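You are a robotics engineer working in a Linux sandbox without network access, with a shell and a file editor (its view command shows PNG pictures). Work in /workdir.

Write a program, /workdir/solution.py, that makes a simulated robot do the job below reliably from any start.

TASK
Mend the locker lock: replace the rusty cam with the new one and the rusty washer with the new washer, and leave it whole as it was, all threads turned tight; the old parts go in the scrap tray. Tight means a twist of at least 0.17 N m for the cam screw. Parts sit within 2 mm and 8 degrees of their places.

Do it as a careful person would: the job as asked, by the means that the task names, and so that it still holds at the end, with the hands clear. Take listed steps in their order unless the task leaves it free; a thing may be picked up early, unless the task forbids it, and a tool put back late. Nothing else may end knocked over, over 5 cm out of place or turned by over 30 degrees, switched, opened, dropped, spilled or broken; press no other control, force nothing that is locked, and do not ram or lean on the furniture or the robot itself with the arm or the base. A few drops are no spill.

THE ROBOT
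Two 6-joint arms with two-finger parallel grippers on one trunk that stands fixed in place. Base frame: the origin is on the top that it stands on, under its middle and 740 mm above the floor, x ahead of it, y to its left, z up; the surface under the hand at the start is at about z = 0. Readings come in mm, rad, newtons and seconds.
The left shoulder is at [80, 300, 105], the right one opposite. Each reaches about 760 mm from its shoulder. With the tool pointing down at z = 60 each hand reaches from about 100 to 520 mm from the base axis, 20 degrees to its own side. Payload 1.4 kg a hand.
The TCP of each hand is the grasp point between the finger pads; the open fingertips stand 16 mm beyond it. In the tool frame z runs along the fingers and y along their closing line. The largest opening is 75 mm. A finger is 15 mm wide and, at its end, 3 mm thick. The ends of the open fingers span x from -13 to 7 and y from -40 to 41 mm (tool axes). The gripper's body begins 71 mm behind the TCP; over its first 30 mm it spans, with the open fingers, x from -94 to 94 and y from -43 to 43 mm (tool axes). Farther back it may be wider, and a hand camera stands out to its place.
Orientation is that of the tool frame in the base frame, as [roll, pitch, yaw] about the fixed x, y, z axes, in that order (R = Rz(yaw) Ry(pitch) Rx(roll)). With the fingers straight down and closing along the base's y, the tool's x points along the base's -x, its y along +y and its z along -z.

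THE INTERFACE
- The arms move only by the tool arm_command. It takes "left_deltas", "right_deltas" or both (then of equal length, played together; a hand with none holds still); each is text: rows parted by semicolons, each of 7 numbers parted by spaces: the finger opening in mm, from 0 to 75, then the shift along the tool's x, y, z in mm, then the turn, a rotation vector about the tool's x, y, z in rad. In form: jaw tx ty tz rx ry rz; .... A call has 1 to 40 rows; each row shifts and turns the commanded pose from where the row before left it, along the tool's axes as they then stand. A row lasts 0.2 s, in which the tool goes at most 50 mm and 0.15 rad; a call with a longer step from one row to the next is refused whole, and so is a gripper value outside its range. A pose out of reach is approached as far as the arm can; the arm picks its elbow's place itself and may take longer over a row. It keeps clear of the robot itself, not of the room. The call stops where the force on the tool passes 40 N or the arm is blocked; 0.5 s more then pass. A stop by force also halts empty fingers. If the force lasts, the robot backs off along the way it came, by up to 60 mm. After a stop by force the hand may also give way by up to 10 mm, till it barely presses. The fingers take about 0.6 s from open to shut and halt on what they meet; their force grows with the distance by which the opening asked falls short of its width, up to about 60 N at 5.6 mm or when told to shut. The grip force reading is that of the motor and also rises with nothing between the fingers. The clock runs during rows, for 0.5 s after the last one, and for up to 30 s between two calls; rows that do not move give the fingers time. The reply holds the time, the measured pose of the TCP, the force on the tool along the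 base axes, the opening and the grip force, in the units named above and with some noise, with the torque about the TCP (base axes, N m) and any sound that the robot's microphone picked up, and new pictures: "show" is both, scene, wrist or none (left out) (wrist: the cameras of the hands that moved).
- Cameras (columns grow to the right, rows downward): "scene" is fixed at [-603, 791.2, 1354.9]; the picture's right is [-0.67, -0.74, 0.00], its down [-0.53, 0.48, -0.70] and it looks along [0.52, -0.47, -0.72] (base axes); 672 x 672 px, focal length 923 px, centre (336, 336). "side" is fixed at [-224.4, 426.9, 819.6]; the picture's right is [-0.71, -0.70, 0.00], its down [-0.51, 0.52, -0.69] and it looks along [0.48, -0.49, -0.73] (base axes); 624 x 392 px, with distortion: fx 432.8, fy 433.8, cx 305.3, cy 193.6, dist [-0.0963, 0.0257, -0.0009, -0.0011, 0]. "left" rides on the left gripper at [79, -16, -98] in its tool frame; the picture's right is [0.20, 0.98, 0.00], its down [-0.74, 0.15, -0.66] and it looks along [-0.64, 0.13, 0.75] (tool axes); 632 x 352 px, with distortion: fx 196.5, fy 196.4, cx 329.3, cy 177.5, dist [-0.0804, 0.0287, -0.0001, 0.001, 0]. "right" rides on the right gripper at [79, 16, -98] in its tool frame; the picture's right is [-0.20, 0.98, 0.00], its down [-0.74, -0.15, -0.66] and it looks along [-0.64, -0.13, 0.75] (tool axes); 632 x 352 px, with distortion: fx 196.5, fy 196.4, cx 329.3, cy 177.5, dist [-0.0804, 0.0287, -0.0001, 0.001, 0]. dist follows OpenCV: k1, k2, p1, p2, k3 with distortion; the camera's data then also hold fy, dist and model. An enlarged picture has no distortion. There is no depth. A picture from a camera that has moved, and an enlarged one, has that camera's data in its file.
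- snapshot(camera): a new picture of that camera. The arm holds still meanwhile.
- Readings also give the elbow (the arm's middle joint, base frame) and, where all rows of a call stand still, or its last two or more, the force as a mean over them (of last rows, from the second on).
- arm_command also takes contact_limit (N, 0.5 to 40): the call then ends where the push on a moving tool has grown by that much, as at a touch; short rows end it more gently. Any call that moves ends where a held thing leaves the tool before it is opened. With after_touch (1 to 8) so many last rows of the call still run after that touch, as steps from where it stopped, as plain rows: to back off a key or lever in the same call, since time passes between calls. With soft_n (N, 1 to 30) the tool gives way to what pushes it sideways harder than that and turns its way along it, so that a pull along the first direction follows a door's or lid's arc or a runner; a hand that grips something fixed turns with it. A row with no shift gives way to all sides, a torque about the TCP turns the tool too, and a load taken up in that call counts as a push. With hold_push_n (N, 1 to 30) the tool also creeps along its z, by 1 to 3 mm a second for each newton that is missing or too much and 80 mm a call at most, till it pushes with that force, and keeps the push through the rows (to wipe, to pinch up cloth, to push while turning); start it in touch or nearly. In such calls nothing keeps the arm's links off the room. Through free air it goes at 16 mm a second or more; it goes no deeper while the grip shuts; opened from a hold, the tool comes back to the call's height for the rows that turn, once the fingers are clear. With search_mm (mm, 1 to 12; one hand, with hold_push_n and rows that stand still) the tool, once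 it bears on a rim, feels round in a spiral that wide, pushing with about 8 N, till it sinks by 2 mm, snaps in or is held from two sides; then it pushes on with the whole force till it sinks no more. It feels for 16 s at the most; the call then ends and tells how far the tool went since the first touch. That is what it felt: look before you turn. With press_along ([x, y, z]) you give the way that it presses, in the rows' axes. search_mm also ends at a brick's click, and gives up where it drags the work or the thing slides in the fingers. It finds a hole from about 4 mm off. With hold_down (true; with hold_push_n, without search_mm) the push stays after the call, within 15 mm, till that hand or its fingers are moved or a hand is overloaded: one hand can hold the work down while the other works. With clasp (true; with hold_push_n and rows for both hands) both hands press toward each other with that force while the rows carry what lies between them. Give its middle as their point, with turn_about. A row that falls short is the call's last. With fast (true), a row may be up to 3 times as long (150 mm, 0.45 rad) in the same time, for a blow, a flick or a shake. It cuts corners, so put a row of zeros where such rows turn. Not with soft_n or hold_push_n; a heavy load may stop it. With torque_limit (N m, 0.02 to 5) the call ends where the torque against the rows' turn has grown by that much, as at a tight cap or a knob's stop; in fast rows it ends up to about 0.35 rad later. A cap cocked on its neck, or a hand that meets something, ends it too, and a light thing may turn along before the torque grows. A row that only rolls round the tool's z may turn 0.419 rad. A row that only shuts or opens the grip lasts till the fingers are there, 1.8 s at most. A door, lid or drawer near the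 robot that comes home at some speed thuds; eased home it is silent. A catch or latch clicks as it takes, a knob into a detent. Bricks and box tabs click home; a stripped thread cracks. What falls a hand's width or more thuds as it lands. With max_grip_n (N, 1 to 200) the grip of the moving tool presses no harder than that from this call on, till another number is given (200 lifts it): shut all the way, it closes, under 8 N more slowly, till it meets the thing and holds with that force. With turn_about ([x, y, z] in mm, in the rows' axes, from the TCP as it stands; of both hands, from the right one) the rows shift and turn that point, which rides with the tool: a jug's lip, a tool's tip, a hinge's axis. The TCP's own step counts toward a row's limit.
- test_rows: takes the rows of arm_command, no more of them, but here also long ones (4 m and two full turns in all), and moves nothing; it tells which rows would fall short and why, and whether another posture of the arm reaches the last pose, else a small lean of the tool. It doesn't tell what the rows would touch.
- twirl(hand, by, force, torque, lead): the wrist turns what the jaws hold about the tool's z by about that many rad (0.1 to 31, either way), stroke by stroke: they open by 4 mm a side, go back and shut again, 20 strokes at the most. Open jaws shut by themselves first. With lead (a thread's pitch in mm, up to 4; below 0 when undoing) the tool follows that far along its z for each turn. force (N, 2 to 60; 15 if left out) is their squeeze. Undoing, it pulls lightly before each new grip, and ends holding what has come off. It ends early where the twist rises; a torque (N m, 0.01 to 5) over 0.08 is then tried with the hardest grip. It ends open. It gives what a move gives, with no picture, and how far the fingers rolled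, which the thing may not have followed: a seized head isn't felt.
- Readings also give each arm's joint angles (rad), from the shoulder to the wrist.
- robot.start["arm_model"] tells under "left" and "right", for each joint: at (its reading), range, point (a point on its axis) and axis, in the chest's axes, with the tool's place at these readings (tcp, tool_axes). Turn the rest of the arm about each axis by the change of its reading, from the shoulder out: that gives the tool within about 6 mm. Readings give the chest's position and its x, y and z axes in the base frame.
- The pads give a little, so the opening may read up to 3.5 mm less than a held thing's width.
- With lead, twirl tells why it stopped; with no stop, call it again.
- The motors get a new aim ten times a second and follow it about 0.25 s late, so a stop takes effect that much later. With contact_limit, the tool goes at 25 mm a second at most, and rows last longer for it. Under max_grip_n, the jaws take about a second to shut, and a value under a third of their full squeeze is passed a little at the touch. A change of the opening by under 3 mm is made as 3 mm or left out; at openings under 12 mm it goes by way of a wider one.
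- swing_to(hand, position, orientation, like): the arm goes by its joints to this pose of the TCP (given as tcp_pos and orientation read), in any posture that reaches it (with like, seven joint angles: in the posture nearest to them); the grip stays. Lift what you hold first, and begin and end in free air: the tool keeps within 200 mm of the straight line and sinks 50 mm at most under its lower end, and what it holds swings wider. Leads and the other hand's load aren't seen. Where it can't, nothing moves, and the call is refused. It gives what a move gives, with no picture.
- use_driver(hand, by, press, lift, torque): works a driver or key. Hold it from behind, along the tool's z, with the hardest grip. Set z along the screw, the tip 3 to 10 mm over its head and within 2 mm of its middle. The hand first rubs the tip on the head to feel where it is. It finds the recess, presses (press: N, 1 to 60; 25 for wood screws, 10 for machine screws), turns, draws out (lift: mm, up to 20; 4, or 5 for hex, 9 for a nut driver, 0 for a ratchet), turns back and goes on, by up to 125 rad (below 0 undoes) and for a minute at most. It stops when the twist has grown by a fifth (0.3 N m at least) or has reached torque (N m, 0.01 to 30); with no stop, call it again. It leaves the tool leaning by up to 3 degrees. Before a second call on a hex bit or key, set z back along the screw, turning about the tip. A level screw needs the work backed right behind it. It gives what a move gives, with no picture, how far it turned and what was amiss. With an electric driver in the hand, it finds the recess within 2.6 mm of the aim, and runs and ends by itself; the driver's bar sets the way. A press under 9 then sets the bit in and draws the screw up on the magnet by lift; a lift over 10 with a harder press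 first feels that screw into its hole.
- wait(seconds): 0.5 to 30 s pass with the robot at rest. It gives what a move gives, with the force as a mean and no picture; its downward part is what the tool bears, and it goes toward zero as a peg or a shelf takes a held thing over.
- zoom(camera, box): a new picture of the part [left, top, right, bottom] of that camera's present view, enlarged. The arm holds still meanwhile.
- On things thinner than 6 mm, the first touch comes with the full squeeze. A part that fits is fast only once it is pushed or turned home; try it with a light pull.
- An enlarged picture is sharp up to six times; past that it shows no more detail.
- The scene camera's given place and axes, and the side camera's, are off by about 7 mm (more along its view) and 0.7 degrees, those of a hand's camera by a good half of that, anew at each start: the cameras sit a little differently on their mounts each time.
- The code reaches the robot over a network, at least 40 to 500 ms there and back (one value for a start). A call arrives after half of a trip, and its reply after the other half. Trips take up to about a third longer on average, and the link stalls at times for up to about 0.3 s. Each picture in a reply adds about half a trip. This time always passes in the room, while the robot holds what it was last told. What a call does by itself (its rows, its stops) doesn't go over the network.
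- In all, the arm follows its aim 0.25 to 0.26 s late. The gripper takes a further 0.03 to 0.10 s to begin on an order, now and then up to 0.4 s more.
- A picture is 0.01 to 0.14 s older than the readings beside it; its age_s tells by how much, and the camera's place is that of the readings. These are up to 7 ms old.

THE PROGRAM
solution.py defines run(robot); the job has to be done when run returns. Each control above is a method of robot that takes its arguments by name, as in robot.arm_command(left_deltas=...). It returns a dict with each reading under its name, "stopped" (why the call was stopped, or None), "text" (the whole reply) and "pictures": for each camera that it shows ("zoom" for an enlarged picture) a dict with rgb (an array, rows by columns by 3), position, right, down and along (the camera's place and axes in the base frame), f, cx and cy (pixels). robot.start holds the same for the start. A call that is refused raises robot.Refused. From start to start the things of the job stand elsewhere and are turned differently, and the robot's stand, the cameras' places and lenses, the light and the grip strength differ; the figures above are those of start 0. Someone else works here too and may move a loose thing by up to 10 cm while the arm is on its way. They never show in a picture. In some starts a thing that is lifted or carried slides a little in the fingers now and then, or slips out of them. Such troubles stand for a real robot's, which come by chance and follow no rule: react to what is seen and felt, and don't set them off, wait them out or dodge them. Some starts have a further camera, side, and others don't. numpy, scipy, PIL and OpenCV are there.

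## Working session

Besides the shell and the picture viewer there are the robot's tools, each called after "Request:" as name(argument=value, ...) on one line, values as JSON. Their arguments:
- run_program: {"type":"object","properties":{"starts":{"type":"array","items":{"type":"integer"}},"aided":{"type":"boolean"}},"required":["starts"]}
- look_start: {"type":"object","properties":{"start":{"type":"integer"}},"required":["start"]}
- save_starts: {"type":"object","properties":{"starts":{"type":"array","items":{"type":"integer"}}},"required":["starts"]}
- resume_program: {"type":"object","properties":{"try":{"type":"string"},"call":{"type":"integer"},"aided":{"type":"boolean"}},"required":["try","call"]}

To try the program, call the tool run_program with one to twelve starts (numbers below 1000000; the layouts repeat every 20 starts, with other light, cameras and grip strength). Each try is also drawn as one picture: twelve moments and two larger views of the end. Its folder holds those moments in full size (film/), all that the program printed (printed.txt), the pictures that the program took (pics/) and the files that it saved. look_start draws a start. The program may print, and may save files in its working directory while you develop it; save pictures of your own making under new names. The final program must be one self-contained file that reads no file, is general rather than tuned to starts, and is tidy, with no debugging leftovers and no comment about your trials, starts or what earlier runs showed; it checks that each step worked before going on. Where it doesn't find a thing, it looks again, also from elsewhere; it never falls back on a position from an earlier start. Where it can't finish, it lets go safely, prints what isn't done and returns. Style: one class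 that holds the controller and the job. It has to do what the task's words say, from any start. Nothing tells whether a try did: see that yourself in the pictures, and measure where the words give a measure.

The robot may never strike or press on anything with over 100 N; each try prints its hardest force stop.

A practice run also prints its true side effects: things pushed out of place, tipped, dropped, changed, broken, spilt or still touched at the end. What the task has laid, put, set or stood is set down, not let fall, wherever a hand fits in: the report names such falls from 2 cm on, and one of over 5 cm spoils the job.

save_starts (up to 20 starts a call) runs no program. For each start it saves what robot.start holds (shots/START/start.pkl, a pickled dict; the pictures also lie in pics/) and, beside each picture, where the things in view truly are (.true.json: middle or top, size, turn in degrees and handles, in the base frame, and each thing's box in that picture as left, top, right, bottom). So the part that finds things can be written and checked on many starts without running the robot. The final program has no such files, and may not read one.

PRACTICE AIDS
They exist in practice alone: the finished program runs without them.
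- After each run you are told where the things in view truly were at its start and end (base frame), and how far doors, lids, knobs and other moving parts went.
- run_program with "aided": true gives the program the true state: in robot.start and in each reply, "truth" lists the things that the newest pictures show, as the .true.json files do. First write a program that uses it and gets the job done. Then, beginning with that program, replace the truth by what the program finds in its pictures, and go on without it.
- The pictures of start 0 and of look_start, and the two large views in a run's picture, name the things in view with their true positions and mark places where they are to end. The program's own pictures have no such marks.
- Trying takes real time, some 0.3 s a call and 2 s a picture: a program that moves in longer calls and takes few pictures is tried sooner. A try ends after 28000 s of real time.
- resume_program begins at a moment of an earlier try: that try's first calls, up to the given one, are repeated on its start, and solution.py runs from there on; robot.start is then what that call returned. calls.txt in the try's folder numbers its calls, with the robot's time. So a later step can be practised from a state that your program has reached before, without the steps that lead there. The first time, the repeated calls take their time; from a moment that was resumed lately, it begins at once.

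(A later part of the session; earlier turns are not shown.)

```bash
cd /workdir; sed -n 260,760p core.py
```

```text
# --------------------------------------------------------------------------------------- vision


def camera_pose(picture):
    axes = np.c_[picture["right"], picture["down"], picture["along"]]
    return frame(Rotation.from_matrix(axes).as_matrix(), picture["position"])


def make_view(picture, pose):
    """A picture with its camera. Its screens are pixel tests for what stands in front."""
    image = cv2.GaussianBlur(picture["rgb"].astype(np.float32), (0, 0), .8)
    return Record(image=image, pose=pose, focal=picture["f"], screens=[],
                  centre=np.array([picture["cx"], picture["cy"]]))


def project(view, points):
    local = apply(inverse(view.pose), points)
    return view.centre + view.focal * local[..., :2] / np.maximum(local[..., 2:], 1)


def in_picture(view, pixels, border=3):
    return ((pixels > border) & (pixels < np.array(view.image.shape[1::-1]) - border)).all(-1)


def sample(image, pixels):
    grid = np.clip(pixels - .5, -9, 9999).astype(np.float32).reshape(len(pixels), -1, 2)
    values = cv2.remap(image, grid, None, cv2.INTER_LINEAR, borderMode=cv2.BORDER_REPLICATE)
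    return values.reshape(pixels.shape[:-1] + image.shape[2:])


def beyond(view, points, pixels):
    """How far pixels lie outside the convex outline of these points."""
    corners = project(view, points)
    hull = corners[cv2.convexHull(corners.astype(np.float32), returnPoints=False)[:, 0]]
    sides = np.roll(hull, -1, 0) - hull
    normals = sides[:, ::-1] * (1, -1) / (np.linalg.norm(sides, axis=1)[:, None] + 1e-9)
    return (pixels @ normals.T - (hull * normals).sum(1)).max(-1)


def silhouette(view, points, grow=2.5):
    """A test for whether pixels are covered by the convex body of these points."""
    return lambda pixels: beyond(view, points, pixels) < grow


def plate_screen(view, pose, outline):
    """A test for whether pixels are covered by a plate with a square hole."""
    body = silhouette(view, apply(pose, prism(outline, 0, -3)))
    top, bottom = (silhouette(view, apply(pose, prism(HOLE, z)), -2.5) for z in (0, -3))
    return lambda pixels: body(pixels) & ~(top(pixels) & bottom(pixels))


def facing(shape, eye):
    """The edges that aren't hidden beneath their own wall from an eye in the shape's frame."""
    if shape is LOOSE_SCREW:
        return screw_edges(eye)
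    rows = shape.edges
    sight = eye - rows[:, :3]
    sight /= np.linalg.norm(sight, axis=1)[:, None]
    return rows[(rows[:, 6] == 0) | (rows[:, 4] * sight[:, 0] - rows[:, 3] * sight[:, 1] > .12)]


def shown_edges(view, shape, pose):
    """The edges of a shape that the camera can see."""
    rows = facing(shape, apply(inverse(pose), view.pose[:3, 3]))
    pixels = project(view, apply(pose, rows[:, :3]))
    shown = unscreened(view, pixels)
    for solid in getattr(shape, "solids", ()):
        below = rows[:, 2] < solid[:, 2].min() + .01
        shown &= ~(below & silhouette(view, apply(pose, solid), -.5)(pixels))
    return rows[shown]


def find_edges(view, points, directions, reach):
    """For each edge point: its normal in the picture, the way to the picture's edge, and a weight."""
    pixels = project(view, points)
    along = project(view, points + directions * .1) - pixels
    along /= np.linalg.norm(along, axis=1)[:, None] + 1e-9
    normals = along[:, ::-1] * (1, -1)
    steps = np.arange(-int(2 * reach) - 4, int(2 * reach) + 5) / 2
    grid = (pixels[:, None, None] + steps[:, None, None] * normals[:, None, None]
            + np.array([-1.5, 0, 1.5])[:, None] * along[:, None, None])
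    profile = sample(view.image, grid).mean(2)
    slope = np.linalg.norm(profile[:, 4:] - profile[:, :-4], axis=2)
    slope *= 5 / np.sqrt(profile.mean((1, 2)) + 10)[:, None]
    steps, middle = steps[3:-3], slope[:, 1:-1]
    peaks = (middle >= slope[:, :-2]) & (middle >= slope[:, 2:])
    best = (peaks * middle / (middle + 6) * np.exp(-(steps / reach) ** 2)).argmax(1)
    each = np.arange(len(best))
    a, b, c = (slope[each, best + k] for k in range(3))
    offsets = steps[best] + np.clip((a - c) / np.minimum(a - 2 * b + c, -1e-6), -2, 2) / 4
    return normals, offsets, peaks[each, best] * b ** 2 / (b ** 2 + 9)


def fit(view, shape, pose, slack=(8, 8, 8, 6, 6, 8), reach=1.8):
    """Pull a shape's edges onto the picture's. The slack (mm, degrees) ties it to the first pose."""
    prior, stiffness = pose, np.diag(1 / np.r_[slack[:3], np.radians(slack[3:])] ** 2)
    scale = view.focal / np.linalg.norm(pose[:3, 3] - view.pose[:3, 3])
    for span in np.geomspace(max(3, reach * scale), 2.5, 9):
        rows = shown_edges(view, shape, pose)
        if len(rows) < 8:
            return Record(pose=pose, score=0., share=0.)
        points = apply(pose, rows[:, :3])
        normals, offsets, weights = find_edges(view, points, rows[:, 3:6] @ pose[:3, :3].T, span)
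        local = apply(inverse(view.pose), points)
        pull = np.c_[normals, -(normals * local[:, :2]).sum(1) / local[:, 2]] * view.focal / local[:, 2:]
        pull = pull @ view.pose[:3, :3].T @ pose[:3, :3]
        jacobian = np.c_[pull, np.cross(rows[:, :3], pull)]
        back, step = inverse(pose) @ prior, np.zeros(6)
        for width in np.array([.6, .4, .3, .25]) * span:
            trust = weights / (1 + ((offsets - jacobian @ step) / width) ** 2) ** 2 / max(1, span / 3) ** 2
            step = np.linalg.solve(jacobian.T @ (jacobian * trust[:, None]) + stiffness,
                                   jacobian.T @ (trust * offsets)
                                   + stiffness @ np.r_[back[:3, 3], rotvec(back)])
        pose = pose @ frame(rotation(step[3:]), step[:3])
    agreement = weights * np.exp(-.5 * (offsets - jacobian @ step) ** 2)
    return Record(pose=pose, score=agreement.mean(), share=len(rows) / len(shape.edges))


def tint(rgb):
    """How much redder than green and how much greener than blue, whatever the brightness."""
    logs = np.log(rgb + 12)
    return logs[..., :2] - logs[..., 1:]


def likeness(rgb, colour):
    """From 0 to 1, how well pixels agree with a colour: its tint and the spread of that."""
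    return np.exp(-.5 * (((tint(rgb) - colour[:2]) / colour[2:]) ** 2).sum(-1) ** 2).astype(np.float32)


def unscreened(view, pixels):
    seen = in_picture(view, pixels)
    for screen in view.screens:
        seen &= ~screen(pixels)
    return seen


def edge_maps(view, plane, scale, cells, colour):
    """The picture laid onto a plane: how strong its edges are in eight directions, then its colour."""
    native = view.focal / np.linalg.norm(plane[:3, 3] - view.pose[:3, 3])
    image = cv2.GaussianBlur(view.image, (0, 0), max(.3, .5 * native / scale))
    axis = np.arange(-cells, cells + 1) / scale
    pixels = project(view, apply(plane, np.dstack([*np.meshgrid(axis, axis), np.zeros((len(axis),) * 2)])))
    seen, top = unscreened(view, pixels), cv2.GaussianBlur(sample(image, pixels), (0, 0), .8)
    dx, dy = (cv2.Sobel(np.log(top + 12), cv2.CV_32F, k, 1 - k) / 8 for k in (1, 0))
    slopes = [np.linalg.norm(dx * float(np.cos(a)) + dy * float(np.sin(a)), axis=2)
              for a in np.arange(8) * np.pi / 8]
    slopes = [np.maximum(slopes[k] - .7 * slopes[k - 4], 0) for k in range(8)]
    maps = [np.where(seen, slope / (slope + .05), np.float32(.2)) for slope in slopes]
    return maps + [np.where(seen, likeness(top, colour), np.float32(.4))] if colour else maps


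def roundness(maps, scale):
    """From 0 to 1, how well edges of all directions meet within a screw's width of each cell."""
    strength, direction = np.clip(2.5 * np.max(maps, 0) - .5, 0, 1), np.argmax(maps, 0)
    shares = [cv2.GaussianBlur(strength * (direction == k), (0, 0), 4 * scale) for k in range(8)]
    return np.minimum(np.min(shares, 0) / .03, 1)


def candidates(view, shape, colour, around, radius, yaws=(0,), heights=(0,), tilts=((0, 0),)):
    """Scores and poses, best first, where a shape shows near a given pose."""
    scale = min(44 / shape.size, 1.2 * view.focal / np.linalg.norm(around[:3, 3] - view.pose[:3, 3]))
    pad = int((np.linalg.norm(shape.edges[:, :2], axis=1) + 2 * np.abs(shape.edges[:, 2])).max() * scale) + 2
    free, found = int(radius * scale), []

    def gather(maps, points, layers):
        cells = np.clip(np.round(points * scale), -pad, pad).astype(int) + pad
        return sum(maps[k][y:y + 2 * free + 1, x:x + 2 * free + 1]
                   for (x, y), k in zip(cells, layers)) / len(cells)

    for height in heights:
        plane = shift(z=height) @ shift(*around[:3, 3])
        maps = edge_maps(view, plane, scale, free + pad, colour)
        if colour and shape is LOOSE_SCREW:
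            maps[8] *= roundness(maps[:8], scale)
        eye = apply(inverse(plane), view.pose[:3, 3])
        for turn in (spin(*tilt) @ frame(around[:3, :3]) @ spin(z=yaw) for tilt in tilts for yaw in yaws):
            rows = facing(shape, apply(inverse(turn), eye))
            rows = rows[(rows[:, 6] == 0) | (radius < 100)]
            rows = rows[::max(1, len(rows) // 80)]
            ends = apply(turn, [rows[:, :3], rows[:, :3] + rows[:, 3:6]]) - eye
            points, ahead = eye[:2] - ends[..., :2] * eye[2] / ends[..., 2:]
            across = np.arctan2(*(ahead - points).T[::-1]) * 8 / np.pi + 4
            score = gather(maps, points, np.round(across).astype(int) % 8)
            if colour:
                score *= .25 + gather(maps, shape.face @ turn[:2, :2].T, [8] * len(shape.face))
            y, x = np.unravel_index(score.argmax(), score.shape)
            found.append((score[y, x], plane @ shift((x - free) / scale, (y - free) / scale) @ turn))
    return sorted(found, key=lambda each: -each[0])


def measure(view, shape, starts, colour=None, least=.55, share=.25, **options):
    """The best fit of a shape from several first poses, or None if the shape isn't there."""
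    best = max((fit(view, shape, pose, **options) for pose in starts), key=lambda each: each.score)
    if best.score < least or best.share < share:
        return None
    if colour:
        pixels = project(view, apply(best.pose, prism(shape.face, 0)))
        rgb = sample(view.image, pixels)[unscreened(view, pixels)]
        glare = np.clip((rgb[:, 1] - 170) / 50, 0, 1) * (shape.size < 50)
        if len(rgb) == 0 or np.maximum(likeness(rgb, colour), glare).mean() < .35:
            return None
    return best.pose


def search(view, shape, guess, radius, colour=None, yaws=(-6, 0, 6), heights=(-5, 0, 5), tilts=((0, 0),),
           **options):
    """The pose of a shape within a radius of a guess, or None."""
    starts = [pose for _, pose in candidates(view, shape, colour, guess, radius, yaws, heights, tilts)[:5]]
    return measure(view, shape, [guess] + starts, colour, reach=shape.size / 18, **options)


def search_red(view, shape, guess):
    """The level pose near a guess in which a shape best covers what is red in the picture, or None."""
    pixels = np.mgrid[4:view.image.shape[1]:10, 4:view.image.shape[0]:10].reshape(2, -1).T.astype(float)
    pixels = pixels[unscreened(view, pixels)]
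    red = np.clip((tint(sample(view.image, pixels))[:, 0] - .5) / .25, 0, 1)

    def placed(change):
        return guess @ shift(*change[:3]) @ spin(z=change[3])

    def cover(change):
        return .5 - .5 * np.tanh(beyond(view, apply(placed(change), shape.hull), pixels) / 10)

    def misfit(change):
        return np.r_[(cover(change) - red) * (1 + red) / 2, change / (60, 60, 12, 180)]

    best = min((least_squares(misfit, [0, 0, 0, yaw], max_nfev=20) for yaw in (-45, 0, 45, 90)),
               key=lambda each: each.cost).x
    shared, either = np.minimum(cover(best), red).sum(), np.maximum(cover(best), red).sum()
    return placed(best) if shared > max(40, either / 2) else None


# ------------------------------------------------------------------------------------ the robot

JOINTS = [0, 1, 3, 4, 5, 6]
DEAD_BAND = np.array([8, 25, 17, 19, 19, 13]) * 1e-3  # rad that a joint may rest off its command
BREAKAWAY = np.array([[10, 28, 21, 19, 19, 13], [10, 20, 14, 19, 19, 12]]) * 1e-3  # backward, forward
MID_REACH, LOAD_FRICTION = 340, np.array([0, 5e-5, 0, 0, 0, 0])  # what each mm of reach adds to that
JOINT_SETS = np.array(list(product([0, 1], repeat=6))[1:], float)
FINGERTIPS, SCREW_TIP = shift(z=16), shift(z=-10)
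TRAVEL_HEIGHT, FREE_AHEAD, FOOT_ROOM = 130, 370, 200
HOVER = 30  # height over a grip from which it is looked at
DRAG = 40  # how far a part is slid out of a tight spot
HEAD_WIDTH = 11
HEAD_GRIP = 1.7  # height of the fingertips over the underside of the screw's flange
HEAD_HOLD = shift(z=HEAD_GRIP) @ reaching(0)
FLANGE_HOLD, FLANGE_LEAN = shift(-1.4, 0, -13.7), 31  # a screw lies at twice that lean
UPRIGHT = .9  # cosine of the greatest tilt at which the screw counts as standing
ON_SPINDLE = 2.8  # height of a plate that lies on the spindle's end
SNUG, TIGHT = .1, (.22, .2, .18)  # N m; the lower twists are for fingers that slip at the higher
LAST_TURNS = 4.5  # height of the screw from which it may come free within a few strokes
RUN_UP = 45  # degrees of free turn, which a stop on torque needs to tell the joints' friction
AIMS = [(0, 0), (0, -.5), (0, .5), (.7, 0), (-.7, 0), (0, -1), (0, 1)]  # tried around a hole's middle
LEANS = (0, 5, 10, 15, 20, 25, 30, -10)
SEATING_LEAN = 35  # a plate that sits more askew than this in the fingers is laid down and taken anew
STEEP_GRIPS = [(37, 0), (44, 0), (44, 6)]  # lean, and mm short of the middle of a part in a tight spot
PARKING_COST, RELAY_COST, CRAMPED, HOPELESS = 12, 60, 140, 400
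PLATE_GRIP, FULL_GRIP = 25, 200  # N; a hard squeeze can shoot a plate out of the fingertips
OLD_PARTS, NEW_PARTS = ("rusty cam", "rusty washer"), ("new washer", "new cam")
SPOTS = {"tray": list(product((-20, 0, 20), (-10, 0, 10), (-26,))), "board": [(-43, -18, 0), (43, -18, 0)]}
STROKE = 105  # degrees that the hand turns to either side of the arm's direction
VIEWPOINTS = [(200, 190, 10), (300, 200, 0), (240, 110, 60),  # x, y and heading toward the middle
              (300, 330, -20), (170, 100, 30), (340, 80, 30), (230, 300, 90), (200, 380, -30)]


class LockRepair:
    """The controller of both arms, and the job. A step that can't be done raises a RuntimeError."""

    def __init__(self, robot):
        self.robot = robot
        self.left, self.right = self.hands = [self.make_hand(name) for name in ("left", "right")]
        self.places, self.ring, self.laid, self.failed = {}, {}, [], []
        self.screw_parked = False
        self.read(robot.start)
        for hand in self.hands:
            hand.aim, hand.command = hand.joints, hand.pose
            hand.stated_mount = inverse(hand.pose) @ camera_pose(robot.start["pictures"][hand.name])
            hand.mount = hand.stated_mount

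    # -- kinematics

    def make_hand(self, name):
        start = self.robot.start
        model, picture = start["arm_model"][name], start["pictures"][name]
        chest = np.array(start["chest position"])
        axes = np.array(model["axis"])[JOINTS]
        tool = Rotation.from_matrix(np.array(model["tool_axes"]).T).as_matrix()
        return Record(
            name=name, side=1 if name == "left" else -1, jaw=75, held=None, lock=None,
            rest=np.array(model["at"])[JOINTS], limits=np.array(model["range"])[JOINTS] + (.015, -.015),
            points=np.array(model["point"])[JOINTS] + chest,
            axes=axes / np.linalg.norm(axes, axis=1)[:, None],
            tool=frame(tool, model["tcp"] + chest), breakaway=BREAKAWAY.copy(),
            focal=picture["f"], centre=np.array([picture["cx"], picture["cy"]]),
            size=np.array(picture["rgb"].shape[1::-1]))

    @staticmethod
    def forward(hand, joints):
        """The tool's pose and Jacobian at these joint angles."""
        pose, axes, points = np.eye(4), [], []
        for axis, point, angle in zip(hand.axes, hand.points, joints - hand.rest):
            axes.append(pose[:3, :3] @ axis)
            points.append(apply(pose, point))
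            turn = rotation(axis * angle)
            pose = pose @ frame(turn, point - turn @ point)
        pose = pose @ hand.tool
        return pose, np.vstack([np.cross(axes, pose[:3, 3] - points).T, np.transpose(axes)])

    @staticmethod
    def miss(pose, goal):
        return np.r_[goal[:3, 3] - pose[:3, 3], rotvec(goal @ inverse(pose))]

    def approach(self, hand, goal, joints):
        """The joint angles near these that come closest to a pose, and by how many mm they miss it."""
        low, high = hand.limits.T
        weight = np.array([1, 1, 1, 200, 200, 200])
        for _ in range(16):
            pose, jacobian = self.forward(hand, joints)
            error, jacobian = self.miss(pose, goal) * weight, jacobian * weight[:, None]
            if np.abs(error).max() < .002:
                break
            pull = jacobian.T @ error
            jacobian *= np.where(pull < 0, joints > low, joints < high)
            damping = np.eye(6) * (1 + np.linalg.norm(error))
            step = np.linalg.solve(jacobian.T @ jacobian + damping, jacobian.T @ error)
            joints = np.clip(joints + step * .3 / max(.3, np.abs(step).max()), low, high)
        return joints, np.linalg.norm(error)

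    def posture(self, hand, goal, margin=.04):
        """Joint angles for a pose, and whether they reach it with a margin to their limits."""
        bearing = self.bearing(hand, goal[:3, 3])
        base, roll = np.radians([bearing, wrap(yaw_of(goal) + 180 - bearing)]) * np.sign(hand.axes[[0, 5], 2])
        joints, missed = self.approach(hand, goal, np.array([base, .4, 1.5, 1.1, np.pi / 2, roll]))
        return joints, missed < .1 and np.abs(joints[:, None] - hand.limits).min() > margin

    @staticmethod
    def bearing(hand, point):
        x, y = point[:2] - hand.points[0, :2]
        return np.degrees(np.arctan2(y, x))

    # -- motion

    def read(self, reply):
        """Take in the readings, and note how far a held thing has come."""
        for hand in self.hands:
            held = self.holds(hand)
            turn = Rotation.from_euler("xyz", reply[hand.name + "_orientation"]).as_matrix()
            hand.pose = frame(turn, reply[hand.name + "_tcp_pos"])
            coarse = np.array(reply[hand.name + "_joint angles"])[JOINTS]
            hand.joints = self.approach(hand, hand.pose, coarse)[0]
            hand.width = reply[hand.name + "_gripper_width"]
            if held and (self.holds(hand) or reply["stopped"]):
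                self.places[hand.held.name] = level(hand.pose @ hand.held.pose)
        return reply

    @staticmethod
    def holds(hand):
        return hand.held is not None and hand.width > max(hand.held.width - 12, 6)

    def aim_here(self):
        """Command the poses that the hands have, since a stop leaves both commands at unknown places."""
        for hand in self.hands:
            hand.aim, hand.command = hand.joints, hand.pose
            angles = Rotation.from_matrix(hand.pose[:3, :3]).as_euler("xyz")
            with suppress(self.robot.Refused):
                self.read(self.robot.swing_to(hand=hand.name, position=hand.pose[:3, 3].tolist(),
                                              orientation=angles.tolist(),
                                              like=np.insert(hand.joints, 2, 0).tolist()))

    def stations(self, hand, start, end):
        """The fewest tool poses between two sets of joint angles such that each step fits a row."""
        count = int(np.abs(end - start).max() / .145) + 1
        while True:
            poses = [self.forward(hand, joints)[0] for joints in np.linspace(start, end, count + 1)]
            steps = [self.miss(a, b) for a, b in zip(poses, poses[1:])]
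            if all(np.linalg.norm(s[:3]) < 30 and np.linalg.norm(s[3:]) < .145 for s in steps):
                return poses[1:]
            count += 1

    @staticmethod
    def row(hand, pose):
        """The row that takes the command to a pose, rounded as the robot does, so no error adds up."""
        step = inverse(hand.command) @ pose
        move, turn = step[:3, 3].round(1), np.radians(np.degrees(rotvec(step)).round(2))
        hand.command = hand.command @ frame(rotation(turn), move)
        return " ".join(f"{x:.6f}" for x in (hand.jaw, *move, *turn))

    def play(self, hand, path, jaw=None, **limits):
        """Run through joint angles, a row or more for each. Tells why it was stopped, if it was."""
        if jaw is not None:
            hand.jaw = jaw
        rows = []
        for joints in np.clip(path, *hand.limits.T):
            rows += [self.row(hand, pose) for pose in self.stations(hand, hand.aim, joints)]
            hand.aim = joints
        for first in range(0, len(rows), 40):
            limits[hand.name + "_deltas"] = ";".join(rows[first:first + 40])
            reply = self.read(self.robot.arm_command(**limits))
            if reply["stopped"] or "out of reach" in reply["text"]:
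                self.aim_here()
                return reply["stopped"] or "out of reach"
        return None

    def line(self, hand, goal, step=20, start=None):
        """Joint angles along the straight way to a pose, or as close to it as the arm gets."""
        joints = hand.aim if start is None else start
        pose, path = self.forward(hand, joints)[0], []
        whole = self.miss(pose, goal)
        count = int(max(np.linalg.norm(whole[:3]) / step, np.linalg.norm(whole[3:]) / .14)) + 1
        for k in range(1, count + 1):
            joints = self.approach(hand, blend(pose, goal, k / count), joints)[0]
            path.append(joints)
        return path

    @staticmethod
    def shake(joints):
        """A dying shake about these joint angles, which leaves friction nothing to hold."""
        swing = DEAD_BAND * [1, 1, -1, 1, 1, 1]
        sizes = np.linspace(1.5, .9, 8) * np.resize([1, -1], 8)
        return [joints + swing * size for size in np.repeat(sizes, 2)] + [joints]

    def glide(self, hand, goal, **options):
        path = self.line(hand, goal)
        return self.play(hand, path + self.shake(path[-1]), **options)

    def overhead(self, hand, pose):
        """Joint angles at travel height over a pose, off the robot's feet and within the arm's reach."""
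        pose = shift(z=max(0, TRAVEL_HEIGHT - pose[2, 3])) @ pose
        for away in self.from_feet(hand, pose):
            pose = shift(*away * (FOOT_ROOM / np.linalg.norm(away) - 1)) @ pose
        inward = spin(z=self.bearing(hand, pose[:3, 3]))[:3, 0] * -1
        for back in range(0, 70, 10):
            joints, reached = self.posture(hand, shift(*inward * back) @ pose)
            if reached:
                break
        return joints

    @staticmethod
    def from_feet(hand, pose):
        """The ways to a pose from the arm's own foot and from the mast, where these are close."""
        ways = [pose[:2, 3] - foot for foot in (hand.points[0, :2], 0)]
        return [way for way in ways if np.linalg.norm(way) < FOOT_ROOM]

    def way_up(self, hand):
        return self.line(hand, self.forward(hand, self.overhead(hand, hand.command))[0])

    def crossing(self, hand, start, end):
        """Joint angles for a swing between two postures, drawn back from the leaflet behind the door."""
        limit = max(FREE_AHEAD, *(self.forward(hand, joints)[0][0, 3] for joints in (start, end)))
        path = []
        for joints in np.linspace(start, end, int(np.abs(end - start).max() / .13) + 2)[1:]:
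            pose = self.forward(hand, joints)[0]
            path.append(self.approach(hand, shift(min(0, limit - pose[0, 3])) @ pose, joints)[0])
        return path

    def travel(self, hand, goal, **options):
        """Go up, across and down to a pose."""
        for _ in range(2):
            if np.linalg.norm((hand.pose - hand.command)[:3, 3]) > 30:
                self.aim_here()
            path = self.way_up(hand)
            path += self.crossing(hand, path[-1], self.overhead(hand, goal))
            path += self.line(hand, goal, start=path[-1])
            if np.linalg.norm((self.forward(hand, path[-1])[0] - goal)[:3, 3]) > 40:
                break
            if not self.play(hand, path, **options) or np.linalg.norm((hand.pose - goal)[:3, 3]) < 15:
                return
        raise RuntimeError(f"the {hand.name} hand's way is blocked")

    def rise(self, hand, height):
        self.play(hand, self.line(hand, shift(z=height) @ hand.pose, step=6, start=hand.joints))

    def trim(self, hand, goal, tolerance, tries=12, learn=True, point=FINGERTIPS):
        """Nudge single joints past their friction until a point of the tool is within mm and degrees.

        Tells whether it has come near. If not, the robot may have cut rows short and moved the command.
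        """
        weight = 1 / np.r_[tolerance[:3], np.radians([tolerance[3]] * 3)]
        while True:
            error = self.miss(hand.pose @ point, goal @ point)
            if tries <= 0 or (np.abs(error * weight) < (1, 1, 1, 2, 2, 2)).all():
                near = np.linalg.norm(error[:3]) < 3.5
                if not near:
                    self.aim_here()
                return near
            jacobian = self.forward(hand, hand.joints)[1]
            jacobian[:3] += np.cross(jacobian[3:].T, hand.pose[:3, :3] @ point[:3, 3]).T
            stopped = self.nudge(hand, self.best_nudge(jacobian * weight[:, None], error * weight), learn)
            tries -= 3 if stopped else 1

    @staticmethod
    def best_nudge(jacobian, error):
        """The joint steps that promise the least error, given that each step scatters."""
        effect = (jacobian ** 2).sum(0)
        choices = []
        for used in JOINT_SETS:
            part = jacobian * used
            step = np.linalg.solve(part.T @ part + np.diag(effect * .04), part.T @ error)
            scatter = effect @ (used * .0005 ** 2 + .04 * step ** 2)
```

```bash
cd /workdir; sed -n 760,1260p core.py
```

```text
            scatter = effect @ (used * .0005 ** 2 + .04 * step ** 2)
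            choices.append((((error - part @ step) ** 2).sum() + scatter, step))
        step = min(choices, key=lambda choice: choice[0])[1]
        return step * min(1, .03 / np.abs(step).max())

    def nudge(self, hand, step, learn=True):
        """Kick joints by a step and their friction. An overshoot always corrects what is known of that."""
        before, entry = hand.joints, ((step > 0).astype(int), np.arange(6))
        size, reach = np.abs(step), np.linalg.norm(hand.pose[:2, 3] - hand.points[0, :2])
        friction = hand.breakaway[entry] + LOAD_FRICTION * (reach - MID_REACH)
        kick = np.sign(step) * (friction + np.minimum(size / .7, size + .003))
        stopped = self.play(hand, [before + kick, before + kick, before + step])
        if not stopped:
            short = (size - (hand.joints - before) * np.sign(step)) * (size > 0)
            short = np.where(learn & (size < .008), short, np.minimum(short + .003, 0))
            hand.breakaway[entry] += np.clip(.5 * short, -.008, .002)
            hand.breakaway = np.clip(hand.breakaway, .55 * BREAKAWAY, 1.6 * BREAKAWAY)
        return stopped

    def set_jaw(self, hand, opening, **options):
        self.play(hand, [hand.aim], jaw=opening, **options)

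    def let_go(self, hand, opening):
        """Take the push off the hand, open it and lift it away."""
        self.play(hand, [hand.joints])
        self.set_jaw(hand, opening)
        hand.held = None
        self.rise(hand, HOVER)

    def park(self, hand):
        self.travel(hand, shift(360, 400 * hand.side, 115) @ reaching(15 * hand.side))

    # -- sight

    def look(self, hand, point=None, span=56):
        """A picture from a hand's camera: all of its view, or so many mm around a point."""
        half, middle = hand.size / 2, hand.size / 2
        if point is not None:
            local = apply(inverse(hand.pose @ hand.mount), point)
            depth = max(local[2], 30)
            half = half * np.clip(span * hand.focal / depth / hand.size[1], 1 / 6, 1)
            middle = np.clip(hand.centre + hand.focal * local[:2] / depth, half, hand.size - half)
        box = [int(round(x)) for x in (*(middle - half), *(middle + half))]
        picture = self.robot.zoom(camera=hand.name, box=box)["pictures"]["zoom"]
        hand.pose = camera_pose(picture) @ inverse(hand.stated_mount)
        view = make_view(picture, hand.pose @ hand.mount)
        view.screens = [silhouette(view, apply(hand.pose, solid), 4) for solid in finger_solids(hand.width)]
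        return view

    def calibrate(self, hand):
        """Find out where the camera truly sits on the hand, from where it sees the fingertips."""
        for x, y, heading in VIEWPOINTS:
            self.travel(hand, self.viewpoint(hand, x, y, heading), jaw=60)
            self.read(self.robot.wait(seconds=.5))
            at_rest = hand.pose
            view = self.look(hand, apply(hand.pose, (3, 0, 8)), 55)
            hand.stated_mount = inverse(at_rest) @ hand.pose @ hand.stated_mount
            view.screens, tips = [], hand.pose @ shift(z=16)
            seen = search(view, fingertips(hand.width), tips, 20, yaws=(0,), heights=range(-9, 10, 3),
                          least=.64, slack=(9, 9, 9, .05, .05, .05))
            if seen is not None:
                hand.mount = shift(*-(inverse(tips) @ seen)[:3, 3]) @ hand.mount
                return
        raise RuntimeError(f"the {hand.name} camera doesn't show its fingers")

    @staticmethod
    def viewpoint(hand, x, y, heading):
        return shift(x, y * hand.side, 140) @ reaching(-heading * hand.side)

    def spot(self, hand, names):
        """Search a hand's whole view for things and note where they are. Gives those not found."""
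        wide = self.look(hand)
        return [name for name in names if not self.spot_one(hand, wide, name)]

    def spot_one(self, hand, wide, name):
        shape, colour, heights = THINGS[name]
        ground, tried = shift(*apply(hand.pose, (-20, 0, 0))[:2]), []
        for score, guess in candidates(wide, shape, colour, ground, 230, range(0, shape.period, 12), heights):
            if score < .38 or len(tried) == 2:
                break
            if all(np.linalg.norm(guess[:2, 3] - other) > 30 for other in tried):
                tried.append(guess[:2, 3])
                if self.locate(hand, name, guess, 14 + shape.size / 5) is not None:
                    return True
        return False

    def locate(self, hand, name, guess, radius):
        """Measure a thing near a guess and note where it is; None if it isn't there. It may lean."""
        shape, colour, heights = THINGS[name]
        if len(heights) == 1:
            guess = shift(z=heights[0] - guess[2, 3]) @ level(guess)
        view = self.look(hand, apply(guess, (*shape.face.mean(0), 0)), 1.25 * shape.size + 1.6 * radius)
        anew = radius > 10
        yaws, colour, least = (range(0, shape.period, 10), colour, .55) if anew else ((-6, 0, 6), None, .5)
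        span, overlook = min(radius / 2, 12), (view.pose - guess)[2, 3]
        steps = np.linspace(-span, span, 3 + 2 * int(9 * span / max(overlook, 30)))
        pose = None
        if name in MOUNTED and self.on_lock(guess):
            pose = search(view, MOUNTED[name], guess, radius, colour, yaws, steps, least=least + .11 * anew)
        if pose is None:
            pose = search_red(view, shape, guess) if colour is RED else search(
                view, shape, guess, radius, colour, yaws, steps, least=least)
        if pose is None and anew and len(heights) > 1:
            pose = search(view, shape, level(guess), radius, colour, yaws, (-8, 4), shape.tilts)
        if pose is None or not -25 < pose[2, 3] < 90:
            return None
        turn = yaw_of(inverse(guess) @ pose)
        self.places[name] = pose @ spin(z=wrap(turn, shape.period) - turn)
        return self.places[name]

    def see_door(self, hand, pose):
        """Measure the door's rim where it runs close to a pose; the lock tells that only roughly."""
        door = self.places["door"] = level(self.lock_for(hand))
        near = shift(*(inverse(door) @ pose)[:2, 3], -20)
        rim = DOOR_RIM - np.r_[near[:3, 3], np.zeros(4)]
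        distances = np.linalg.norm(rim[:, :2], axis=1)
        if distances.min() < 80 and not self.on_lock(pose):
            seen = search(self.look(hand), Record(edges=rim[distances < 110], size=60), door @ near, 20,
                          yaws=(-4, 0, 4), heights=(0,), least=.7, share=.15, slack=(8, 8, 2, 2, 2, 4))
            if seen is not None:
                self.places["door"] = level(seen) @ inverse(near)

    def on_lock(self, pose):
        return np.linalg.norm((pose - self.places["lock"])[:3, 3]) < 25

    def survey(self, names, first):
        """Look from one place after another until all these things are found."""
        for viewpoints in (VIEWPOINTS[:3], VIEWPOINTS[3:]):
            for hand in (first, self.other(first)):
                self.make_room(hand)
                for viewpoint in viewpoints:
                    with suppress(RuntimeError):
                        self.travel(hand, self.viewpoint(hand, *viewpoint))
                    names = self.spot(hand, names)
                    if not names:
                        return
        raise RuntimeError("not found: " + ", ".join(names))

    def find(self, hand, name):
        """Look for a thing anew: where it was or beneath that, all round, and then from other places."""
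        known = self.places[name]
        if np.linalg.norm((hand.pose - known)[:2, 3]) > 120:
            self.make_room(hand)
            above = self.overhead(hand, shift(*known[:3, 3]) @ reaching(self.bearing(hand, known[:3, 3])))
            with suppress(RuntimeError):
                self.travel(hand, self.forward(hand, above)[0])
        self.play(hand, self.way_up(hand))
        self.aim_here()
        for height in (known[2, 3], *(z for z in THINGS[name][2] if abs(z - known[2, 3]) > 12)):
            if height < 80 and self.locate(hand, name, shift(z=height - known[2, 3]) @ known, 60) is not None:
                return
        if self.spot(hand, [name]):
            self.survey([name], hand)

    def other(self, hand):
        return self.left if hand is self.right else self.right

    def make_room(self, hand):
        other = self.other(hand)
        for _ in range(3):
            if other.pose[1, 3] * other.side < 280:
                self.park(other)
                self.keep_screw()

    # -- turning the screw

    def see_cam(self, guess, radius, screw_height=None):
        """The pose of the cam on the lock, by a close look of the right hand, and the picture."""
        for wider in (0, 15, 30):
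            view = self.look(self.right, apply(guess, (9, 0, 0)), 44 + 1.6 * (radius + wider))
            if screw_height is not None:
                view.screens.append(silhouette(view, apply(guess @ shift(z=screw_height), SCREW.head)))
            pose = search(view, STACK, guess, radius + wider)
            if pose is not None:
                return pose, view
        return None, view

    @staticmethod
    def over(thing, heading, height):
        """The tool pose that has the fingertips at a height over a thing."""
        return thing @ shift(z=height) @ reaching(heading - yaw_of(thing))

    def map_lock(self):
        """Measure the lock all along a stroke, as the readings' error changes with the wrist's turn."""
        hand = self.right
        for _ in range(3):
            lock, self.ring = level(self.places["lock"]), {}
            headings = self.bearing(hand, lock[:3, 3]) + np.linspace(STROKE, -STROKE, 5)
            self.make_room(hand)
            self.travel(hand, self.over(lock, headings[0], 50), jaw=50)
            lock = self.locate(hand, "lock", lock, 40)
            for heading in headings:
                if lock is not None:
                    self.play(hand, self.orbit(lambda _: lock, heading, 22))
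                    lock = self.ring[heading] = self.see_cam(lock, 12)[0]
            if lock is not None:
                self.places["lock"] = hand.lock = self.ring[headings[2]]
                self.places["door"] = level(hand.lock)
                return
            self.find(hand, "lock")
        raise RuntimeError("the lock isn't to be seen from close by")

    def lock_at(self, heading):
        headings = sorted(self.ring)
        share = np.interp(heading, headings, range(len(headings)))
        index = min(int(share), len(headings) - 2)
        return blend(self.ring[headings[index]], self.ring[headings[index + 1]], share - index)

    def heading(self, hand, pose):
        """Which way a tool pose faces, within half a turn of the arm's own direction."""
        bearing = self.bearing(hand, pose[:3, 3])
        return bearing + wrap(yaw_of(pose) + 180 - bearing)

    def orbit(self, lock_at, heading, height):
        """The right hand's way round the lock's axis to a heading, at a height over the cam."""
        hand = self.right
        first = self.heading(hand, hand.command)
        path = self.line(hand, self.over(lock_at(first), first, height))
        for between in np.linspace(first, heading, int(abs(heading - first) / 7.5) + 2)[1:]:
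            path += self.line(hand, self.over(lock_at(between), between, height), start=path[-1])
        return path

    def twist(self, turn, pull=0, step=7.5, **limits):
        """Turn the gripped screw by so many degrees (undoing if above 0), aiming mm above its thread.

        Tells how far the hand turned, how far it rose beyond the thread's lead, and if the twist stopped it.
        """
        hand = self.right
        first = self.heading(hand, hand.pose)
        grip = inverse(self.lock_at(first)) @ hand.pose

        def threaded(angle):
            return self.lock_at(first + angle) @ shift(z=PITCH * angle / 360) @ spin(z=angle) @ grip

        path = [hand.aim]
        for angle in np.linspace(0, turn, int(abs(turn) / step) + 2)[1:]:
            path += self.line(hand, shift(z=pull) @ threaded(angle), start=path[-1])
        stopped = self.play(hand, path[1:], **limits)
        turned = self.heading(hand, hand.pose) - first
        return Record(turned=turned, rise=(hand.pose - threaded(turned))[2, 3],
                      resisted="torque" in (stopped or "") and hand.width > 7)

    def see_screw(self, guess, height):
        """The pose of the screw that stands in the lock, or None, and its height over the cam."""
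        cam, view = self.see_cam(guess, 5, height)
        if cam is None:
            return None, height
        view.screens.pop()
        starts = [cam @ shift(z=max(height + more, 0)) for more in (0, -.8, .8, -1.6, 1.6)]
        screw = measure(view, SCREW, starts, least=.4, slack=(.15, .15, 1, .1, .1, .1), reach=.5)
        return screw, (height if screw is None else (inverse(cam) @ screw)[2, 3])

    def pinch_head(self, screw, heading):
        """Shut the right hand on the head of a standing screw. Tells whether it has it."""
        hand = self.right
        for higher in (0, .8):
            if not self.trim(hand, self.over(screw, heading, HEAD_GRIP + higher), (1.2, 1.2, .55, 2.5)):
                break
            self.set_jaw(hand, 0, max_grip_n=FULL_GRIP)
            width = hand.width
            if 7.5 < width < HEAD_WIDTH:
                return True
            self.set_jaw(hand, 24)
            if width < HEAD_WIDTH:
                break
        return False

    def grip_screw(self, heading, height):
        """Take the head of the screw that stands in the lock. Gives the screw's height."""
        for _ in range(5):
            self.play(self.right, self.orbit(self.lock_at, heading, height + 10), jaw=24)
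            screw, height = self.see_screw(self.lock_at(heading), height)
            if screw is not None and self.pinch_head(screw, heading):
                return height
        raise RuntimeError("the screw's head can't be gripped")

    def unscrew(self):
        """Undo the screw stroke by stroke, at last under a light pull, until it comes away in the fingers."""
        hand, height = self.right, 0
        for _ in range(60):
            try:
                height = self.grip_screw(min(self.ring), height)
            except RuntimeError:
                if height < LAST_TURNS:
                    raise
                self.places["screw"] = self.places["lock"]
                self.take_screw()
                return
            pull = 14 if height > LAST_TURNS else 3
            stroke = self.twist(2 * STROKE, pull=pull)
            if stroke.rise > 4 and hand.width > 7 and height > LAST_TURNS:
                hand.held = Record(name="screw", width=HEAD_WIDTH, pose=inverse(HEAD_HOLD))
                return
            if hand.width > 7:
                self.twist(-15, pull=pull / 2)
                height += PITCH * (stroke.turned - 15) / 360
            self.set_jaw(hand, 24)
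        raise RuntimeError("the screw doesn't come out")

    def screw_in(self, height):
        """Turn the screw in stroke by stroke until it bears on the cam, and then tighten it."""
        for _ in range(20):
            run_up = RUN_UP * (height < .6)
            height = self.grip_screw(max(self.ring) - run_up, height)
            if run_up:
                self.twist(run_up)
            stroke = self.twist(-2 * STROKE, pull=-2, torque_limit=SNUG)
            self.set_jaw(self.right, 24)
            if (stroke.resisted and height < 1.2 or height < -.2) and self.tighten():
                return
            height = max(0, height + PITCH * (stroke.turned + run_up) / 360)
        raise RuntimeError("the screw doesn't get tight")

    def tighten(self):
        """Turn the screw slowly onto its seat. Tells whether it withstood the twist that is asked for.

        A tight screw follows the run-up only in part, so the stop comes early; the rest is then made up.
        """
        for torque in TIGHT:
            self.grip_screw(np.median(list(self.ring)), 0)
            back = self.twist(RUN_UP).turned
            stroke = self.twist(-RUN_UP - 28, pull=-3, step=2, torque_limit=torque)
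            if stroke.resisted and back + stroke.turned > 6:
                self.twist(-back - stroke.turned - 5, pull=-3, step=2)
            self.set_jaw(self.right, 24)
            if stroke.resisted:
                return True
        return False

    # -- carrying the screw

    def see_held_screw(self, also=None):
        """Measure the held screw anew. Gives its pose, None if it is gone, and the picture."""
        hand = self.right
        middle = apply(hand.pose @ hand.held.pose, (0, 0, -5))
        view = self.look(hand, middle, 40) if also is None else self.look(hand, (middle + also) / 2, 52)
        if hand.width < 6:
            return None, view
        starts = [hand.pose @ inverse(HEAD_HOLD) @ shift(x, 0, 2.5) @ spin(y=tilt) @ shift(z=-2.5)
                  for x in np.arange(-6, 4.6, .75) for tilt in (0, -9, 9, -18, 18)]
        screw = measure(view, HELD_SCREW, starts, least=.5, slack=(1, 1, .2, 1, 4, .01), reach=.5)
        if screw is None:
            starts = [start @ shift(z=-1.5) for start in starts] + [hand.pose @ hand.held.pose]
            screw = measure(view, HELD_SCREW, starts, least=.5, slack=(2, 2, 1.5, 6, 10, .01), reach=1)
        if screw is not None:
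            hand.held.pose = inverse(hand.pose) @ screw
            view.screens.append(silhouette(view, apply(screw, SCREW.hull), 4))
        return screw, view

    def see_hole(self, shape, guess, radius):
        """Measure the held screw and the thing with the hole beneath it. Gives the latter, or None."""
        screw, view = self.see_held_screw(guess[:3, 3])
        if screw is None:
            return None
        return search(view, shape, guess, radius, yaws=(-4, 0, 4), heights=(-radius / 3, 0, radius / 3),
                      least=.5, slack=(4, 4, 3, 1, 1, 2))

    def follow_hole(self, shape, guess):
        """Measure the thing with the hole again, while the screw is close over it."""
        hand = self.right
        view = self.look(hand, guess[:3, 3], 52)
        view.screens.append(silhouette(view, apply(hand.pose @ hand.held.pose, SCREW.hull), 8))
        seen = search(view, shape, guess, 4, yaws=(0,), heights=(-1.5, 0, 1.5), least=.5,
                      slack=(3, 3, 2, .7, .7, 1.5))
        return guess if seen is None or np.linalg.norm((seen - guess)[:3, 3]) > 4.5 else seen

    def over_hole(self, hole, heading, height):
        """The tool pose that holds the screw upright with its tip at a height over a hole."""
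        tip = hole @ shift(z=height) @ spin(z=heading - yaw_of(hole))
        return self.holding_at(self.right, tip @ inverse(SCREW_TIP))

    def lower_screw(self, shape, hole, heading):
        """Steer the held screw's tip into a hole by sight. Tells whether it is in."""
        hand = self.right
        for height, radius in ((20, 12), (9, 6)):
            self.glide(hand, self.over_hole(hole, heading, height))
            hole = self.see_hole(shape, hole, radius)
            if hole is None:
                return False
        tip = hand.held.pose @ SCREW_TIP
        self.trim(hand, self.over_hole(hole, heading, 3), (.8, .8, 1, 3), 3, point=tip)
        for aim in AIMS:
            presses, before = 0, np.inf
            for _ in range(12):
                if not self.holds(hand):
                    return False
                hole = self.follow_hole(shape, hole)
                target = hole @ spin(z=heading - yaw_of(hole)) @ shift(*aim)
                *aside, height = (inverse(target) @ hand.pose @ tip)[:3, 3]
                aside = np.linalg.norm(aside)
                if aside < 2.5 and height < (-2.1 if presses < 5 else -1):
                    return True
                if presses > (2 if height > -.6 else 4):
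                    break
                presses += bool(presses or height < -.6 or (aside < .55 and height < 2.2))
                hover = np.clip(height + .5, 1.2, 2.1) if aside > max(.55, .75 * before) else 1.2
                goal, before = self.over_hole(target, heading, height - 1.5 if presses else hover), aside
                self.trim(hand, goal, (.25, .25, .6, 4), 1, height > 2, tip)
        return False

    def start_thread(self):
        """Put the held screw in the spindle and turn it until it withstands a pull."""
        hand, heading = self.right, max(self.ring)
        for _ in range(6):
            self.keep_screw()
            self.make_room(hand)
            self.travel(hand, self.over_hole(self.lock_at(heading), heading, 40))
            if self.lower_screw(OPEN_LOCK, self.lock_at(heading), heading):
                self.twist(-2 * STROKE, pull=-9)
                self.play(hand, [hand.joints])
                before = hand.pose
                self.rise(hand, 14)
                if (hand.pose - before)[2, 3] < 5 or hand.width < 6:
                    self.let_go(hand, 24)
                    return
            self.rise(hand, 20)
        raise RuntimeError("the screw's thread doesn't catch")

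    @staticmethod
    def on_flange(screw, heading, lean):
        return shift(*apply(screw, (0, 0, .5))) @ spin(z=heading) @ spin(y=180 - lean) @ FLANGE_HOLD

    def screw_grip(self, screw, heading, lean):
        """The tool pose on a standing screw's head, or on a toppled one's flange from the head's side."""
        if screw[2, 2] > UPRIGHT:
            return self.over(screw, heading, HEAD_GRIP)
        tip = heading if screw[2, 2] < -UPRIGHT else np.degrees(np.arctan2(-screw[1, 2], -screw[0, 2]))
        if abs(wrap(heading - tip)) < 90:
            return self.on_flange(screw, tip, lean)
        return self.on_flange(screw, tip + 180, -lean)

    def plan_heading(self, pose_at):
        """The heading that gives the right hand's best pose at the screw, or None if none will do."""
        hand, obstacles = self.right, self.obstacles(self.right, "screw")
        costs = {heading: self.awkwardness(hand, pose_at(heading), 24, obstacles)
                 for heading in self.bearing(hand, pose_at(0)[:3, 3]) + np.arange(-105, 106, 15)}
        for heading in sorted(costs, key=costs.get):
            pose = pose_at(heading)
            if (tilt_of(pose) < 15 or costs[heading] < RELAY_COST) and self.within_reach(hand, pose, 8):
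                return heading
        return None

    def block(self):
        return self.places["board"] @ shift(*BLOCK_AT, 12)

    def at_block(self, heading):
        return self.over(level(self.block()), heading, HEAD_GRIP)

    def go_to_block(self):
        """Bring the right hand over the block, wherever it now is. Gives its pose and the heading."""
        hand = self.right
        for _ in range(4):
            heading, known = self.plan_heading(self.at_block), self.places["board"]
            if heading is None:
                break
            self.make_room(hand)
            self.travel(hand, shift(z=68) @ self.at_block(heading))
            board = self.locate(hand, "board", known, 40)
            if board is None:
                self.find(hand, "board")
            elif np.linalg.norm((board - known)[:2, 3]) < 20:
                self.see_door(hand, self.block())
                return self.block(), heading
        raise RuntimeError("the block for the screw can't be reached")

    def park_screw(self):
        """Stand the screw in the block, which frees the right hand."""
        hand = self.right
        for _ in range(5):
            self.keep_screw()
            block, heading = self.go_to_block()
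            if self.lower_screw(BLOCK, block, heading):
                before = hand.pose
                self.play(hand, self.line(hand, shift(z=-17) @ before, step=3, start=hand.joints))
                if (before - hand.pose)[2, 3] > 4 and self.holds(hand):
                    self.let_go(hand, 24)
                    self.screw_parked = True
                    return
            self.failed.append(self.at_block(heading))
            self.rise(hand, 20)
        raise RuntimeError("the screw doesn't go into the block")

    def close_in(self, grip):
        """Bring the open right hand just over a grip on the loose screw. Gives the screw's pose, or None."""
        hand, screw = self.right, self.places["screw"]
        self.failed.append(grip(screw))
        self.make_room(hand)
        self.travel(hand, shift(z=43) @ grip(screw), jaw=24)
        screw = self.locate(hand, "screw", screw, 24)
        if screw is not None:
            self.glide(hand, shift(z=28) @ grip(screw))
        for height in (18, 8):
            if screw is not None:
                self.trim(hand, shift(z=height) @ grip(screw), (1.5, 1.5, 1.5, 2), 5)
                screw = self.locate(hand, "screw", screw, 6)
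        return screw

    def upend(self, screw, grip):
        """Pinch a toppled screw's flange, lean the hand the other way and set the screw down again."""
        hand, swung = self.right, partial(self.on_flange, screw, lean=np.degrees(np.arcsin(grip[2, 0])))
        heading = self.plan_heading(swung)
```

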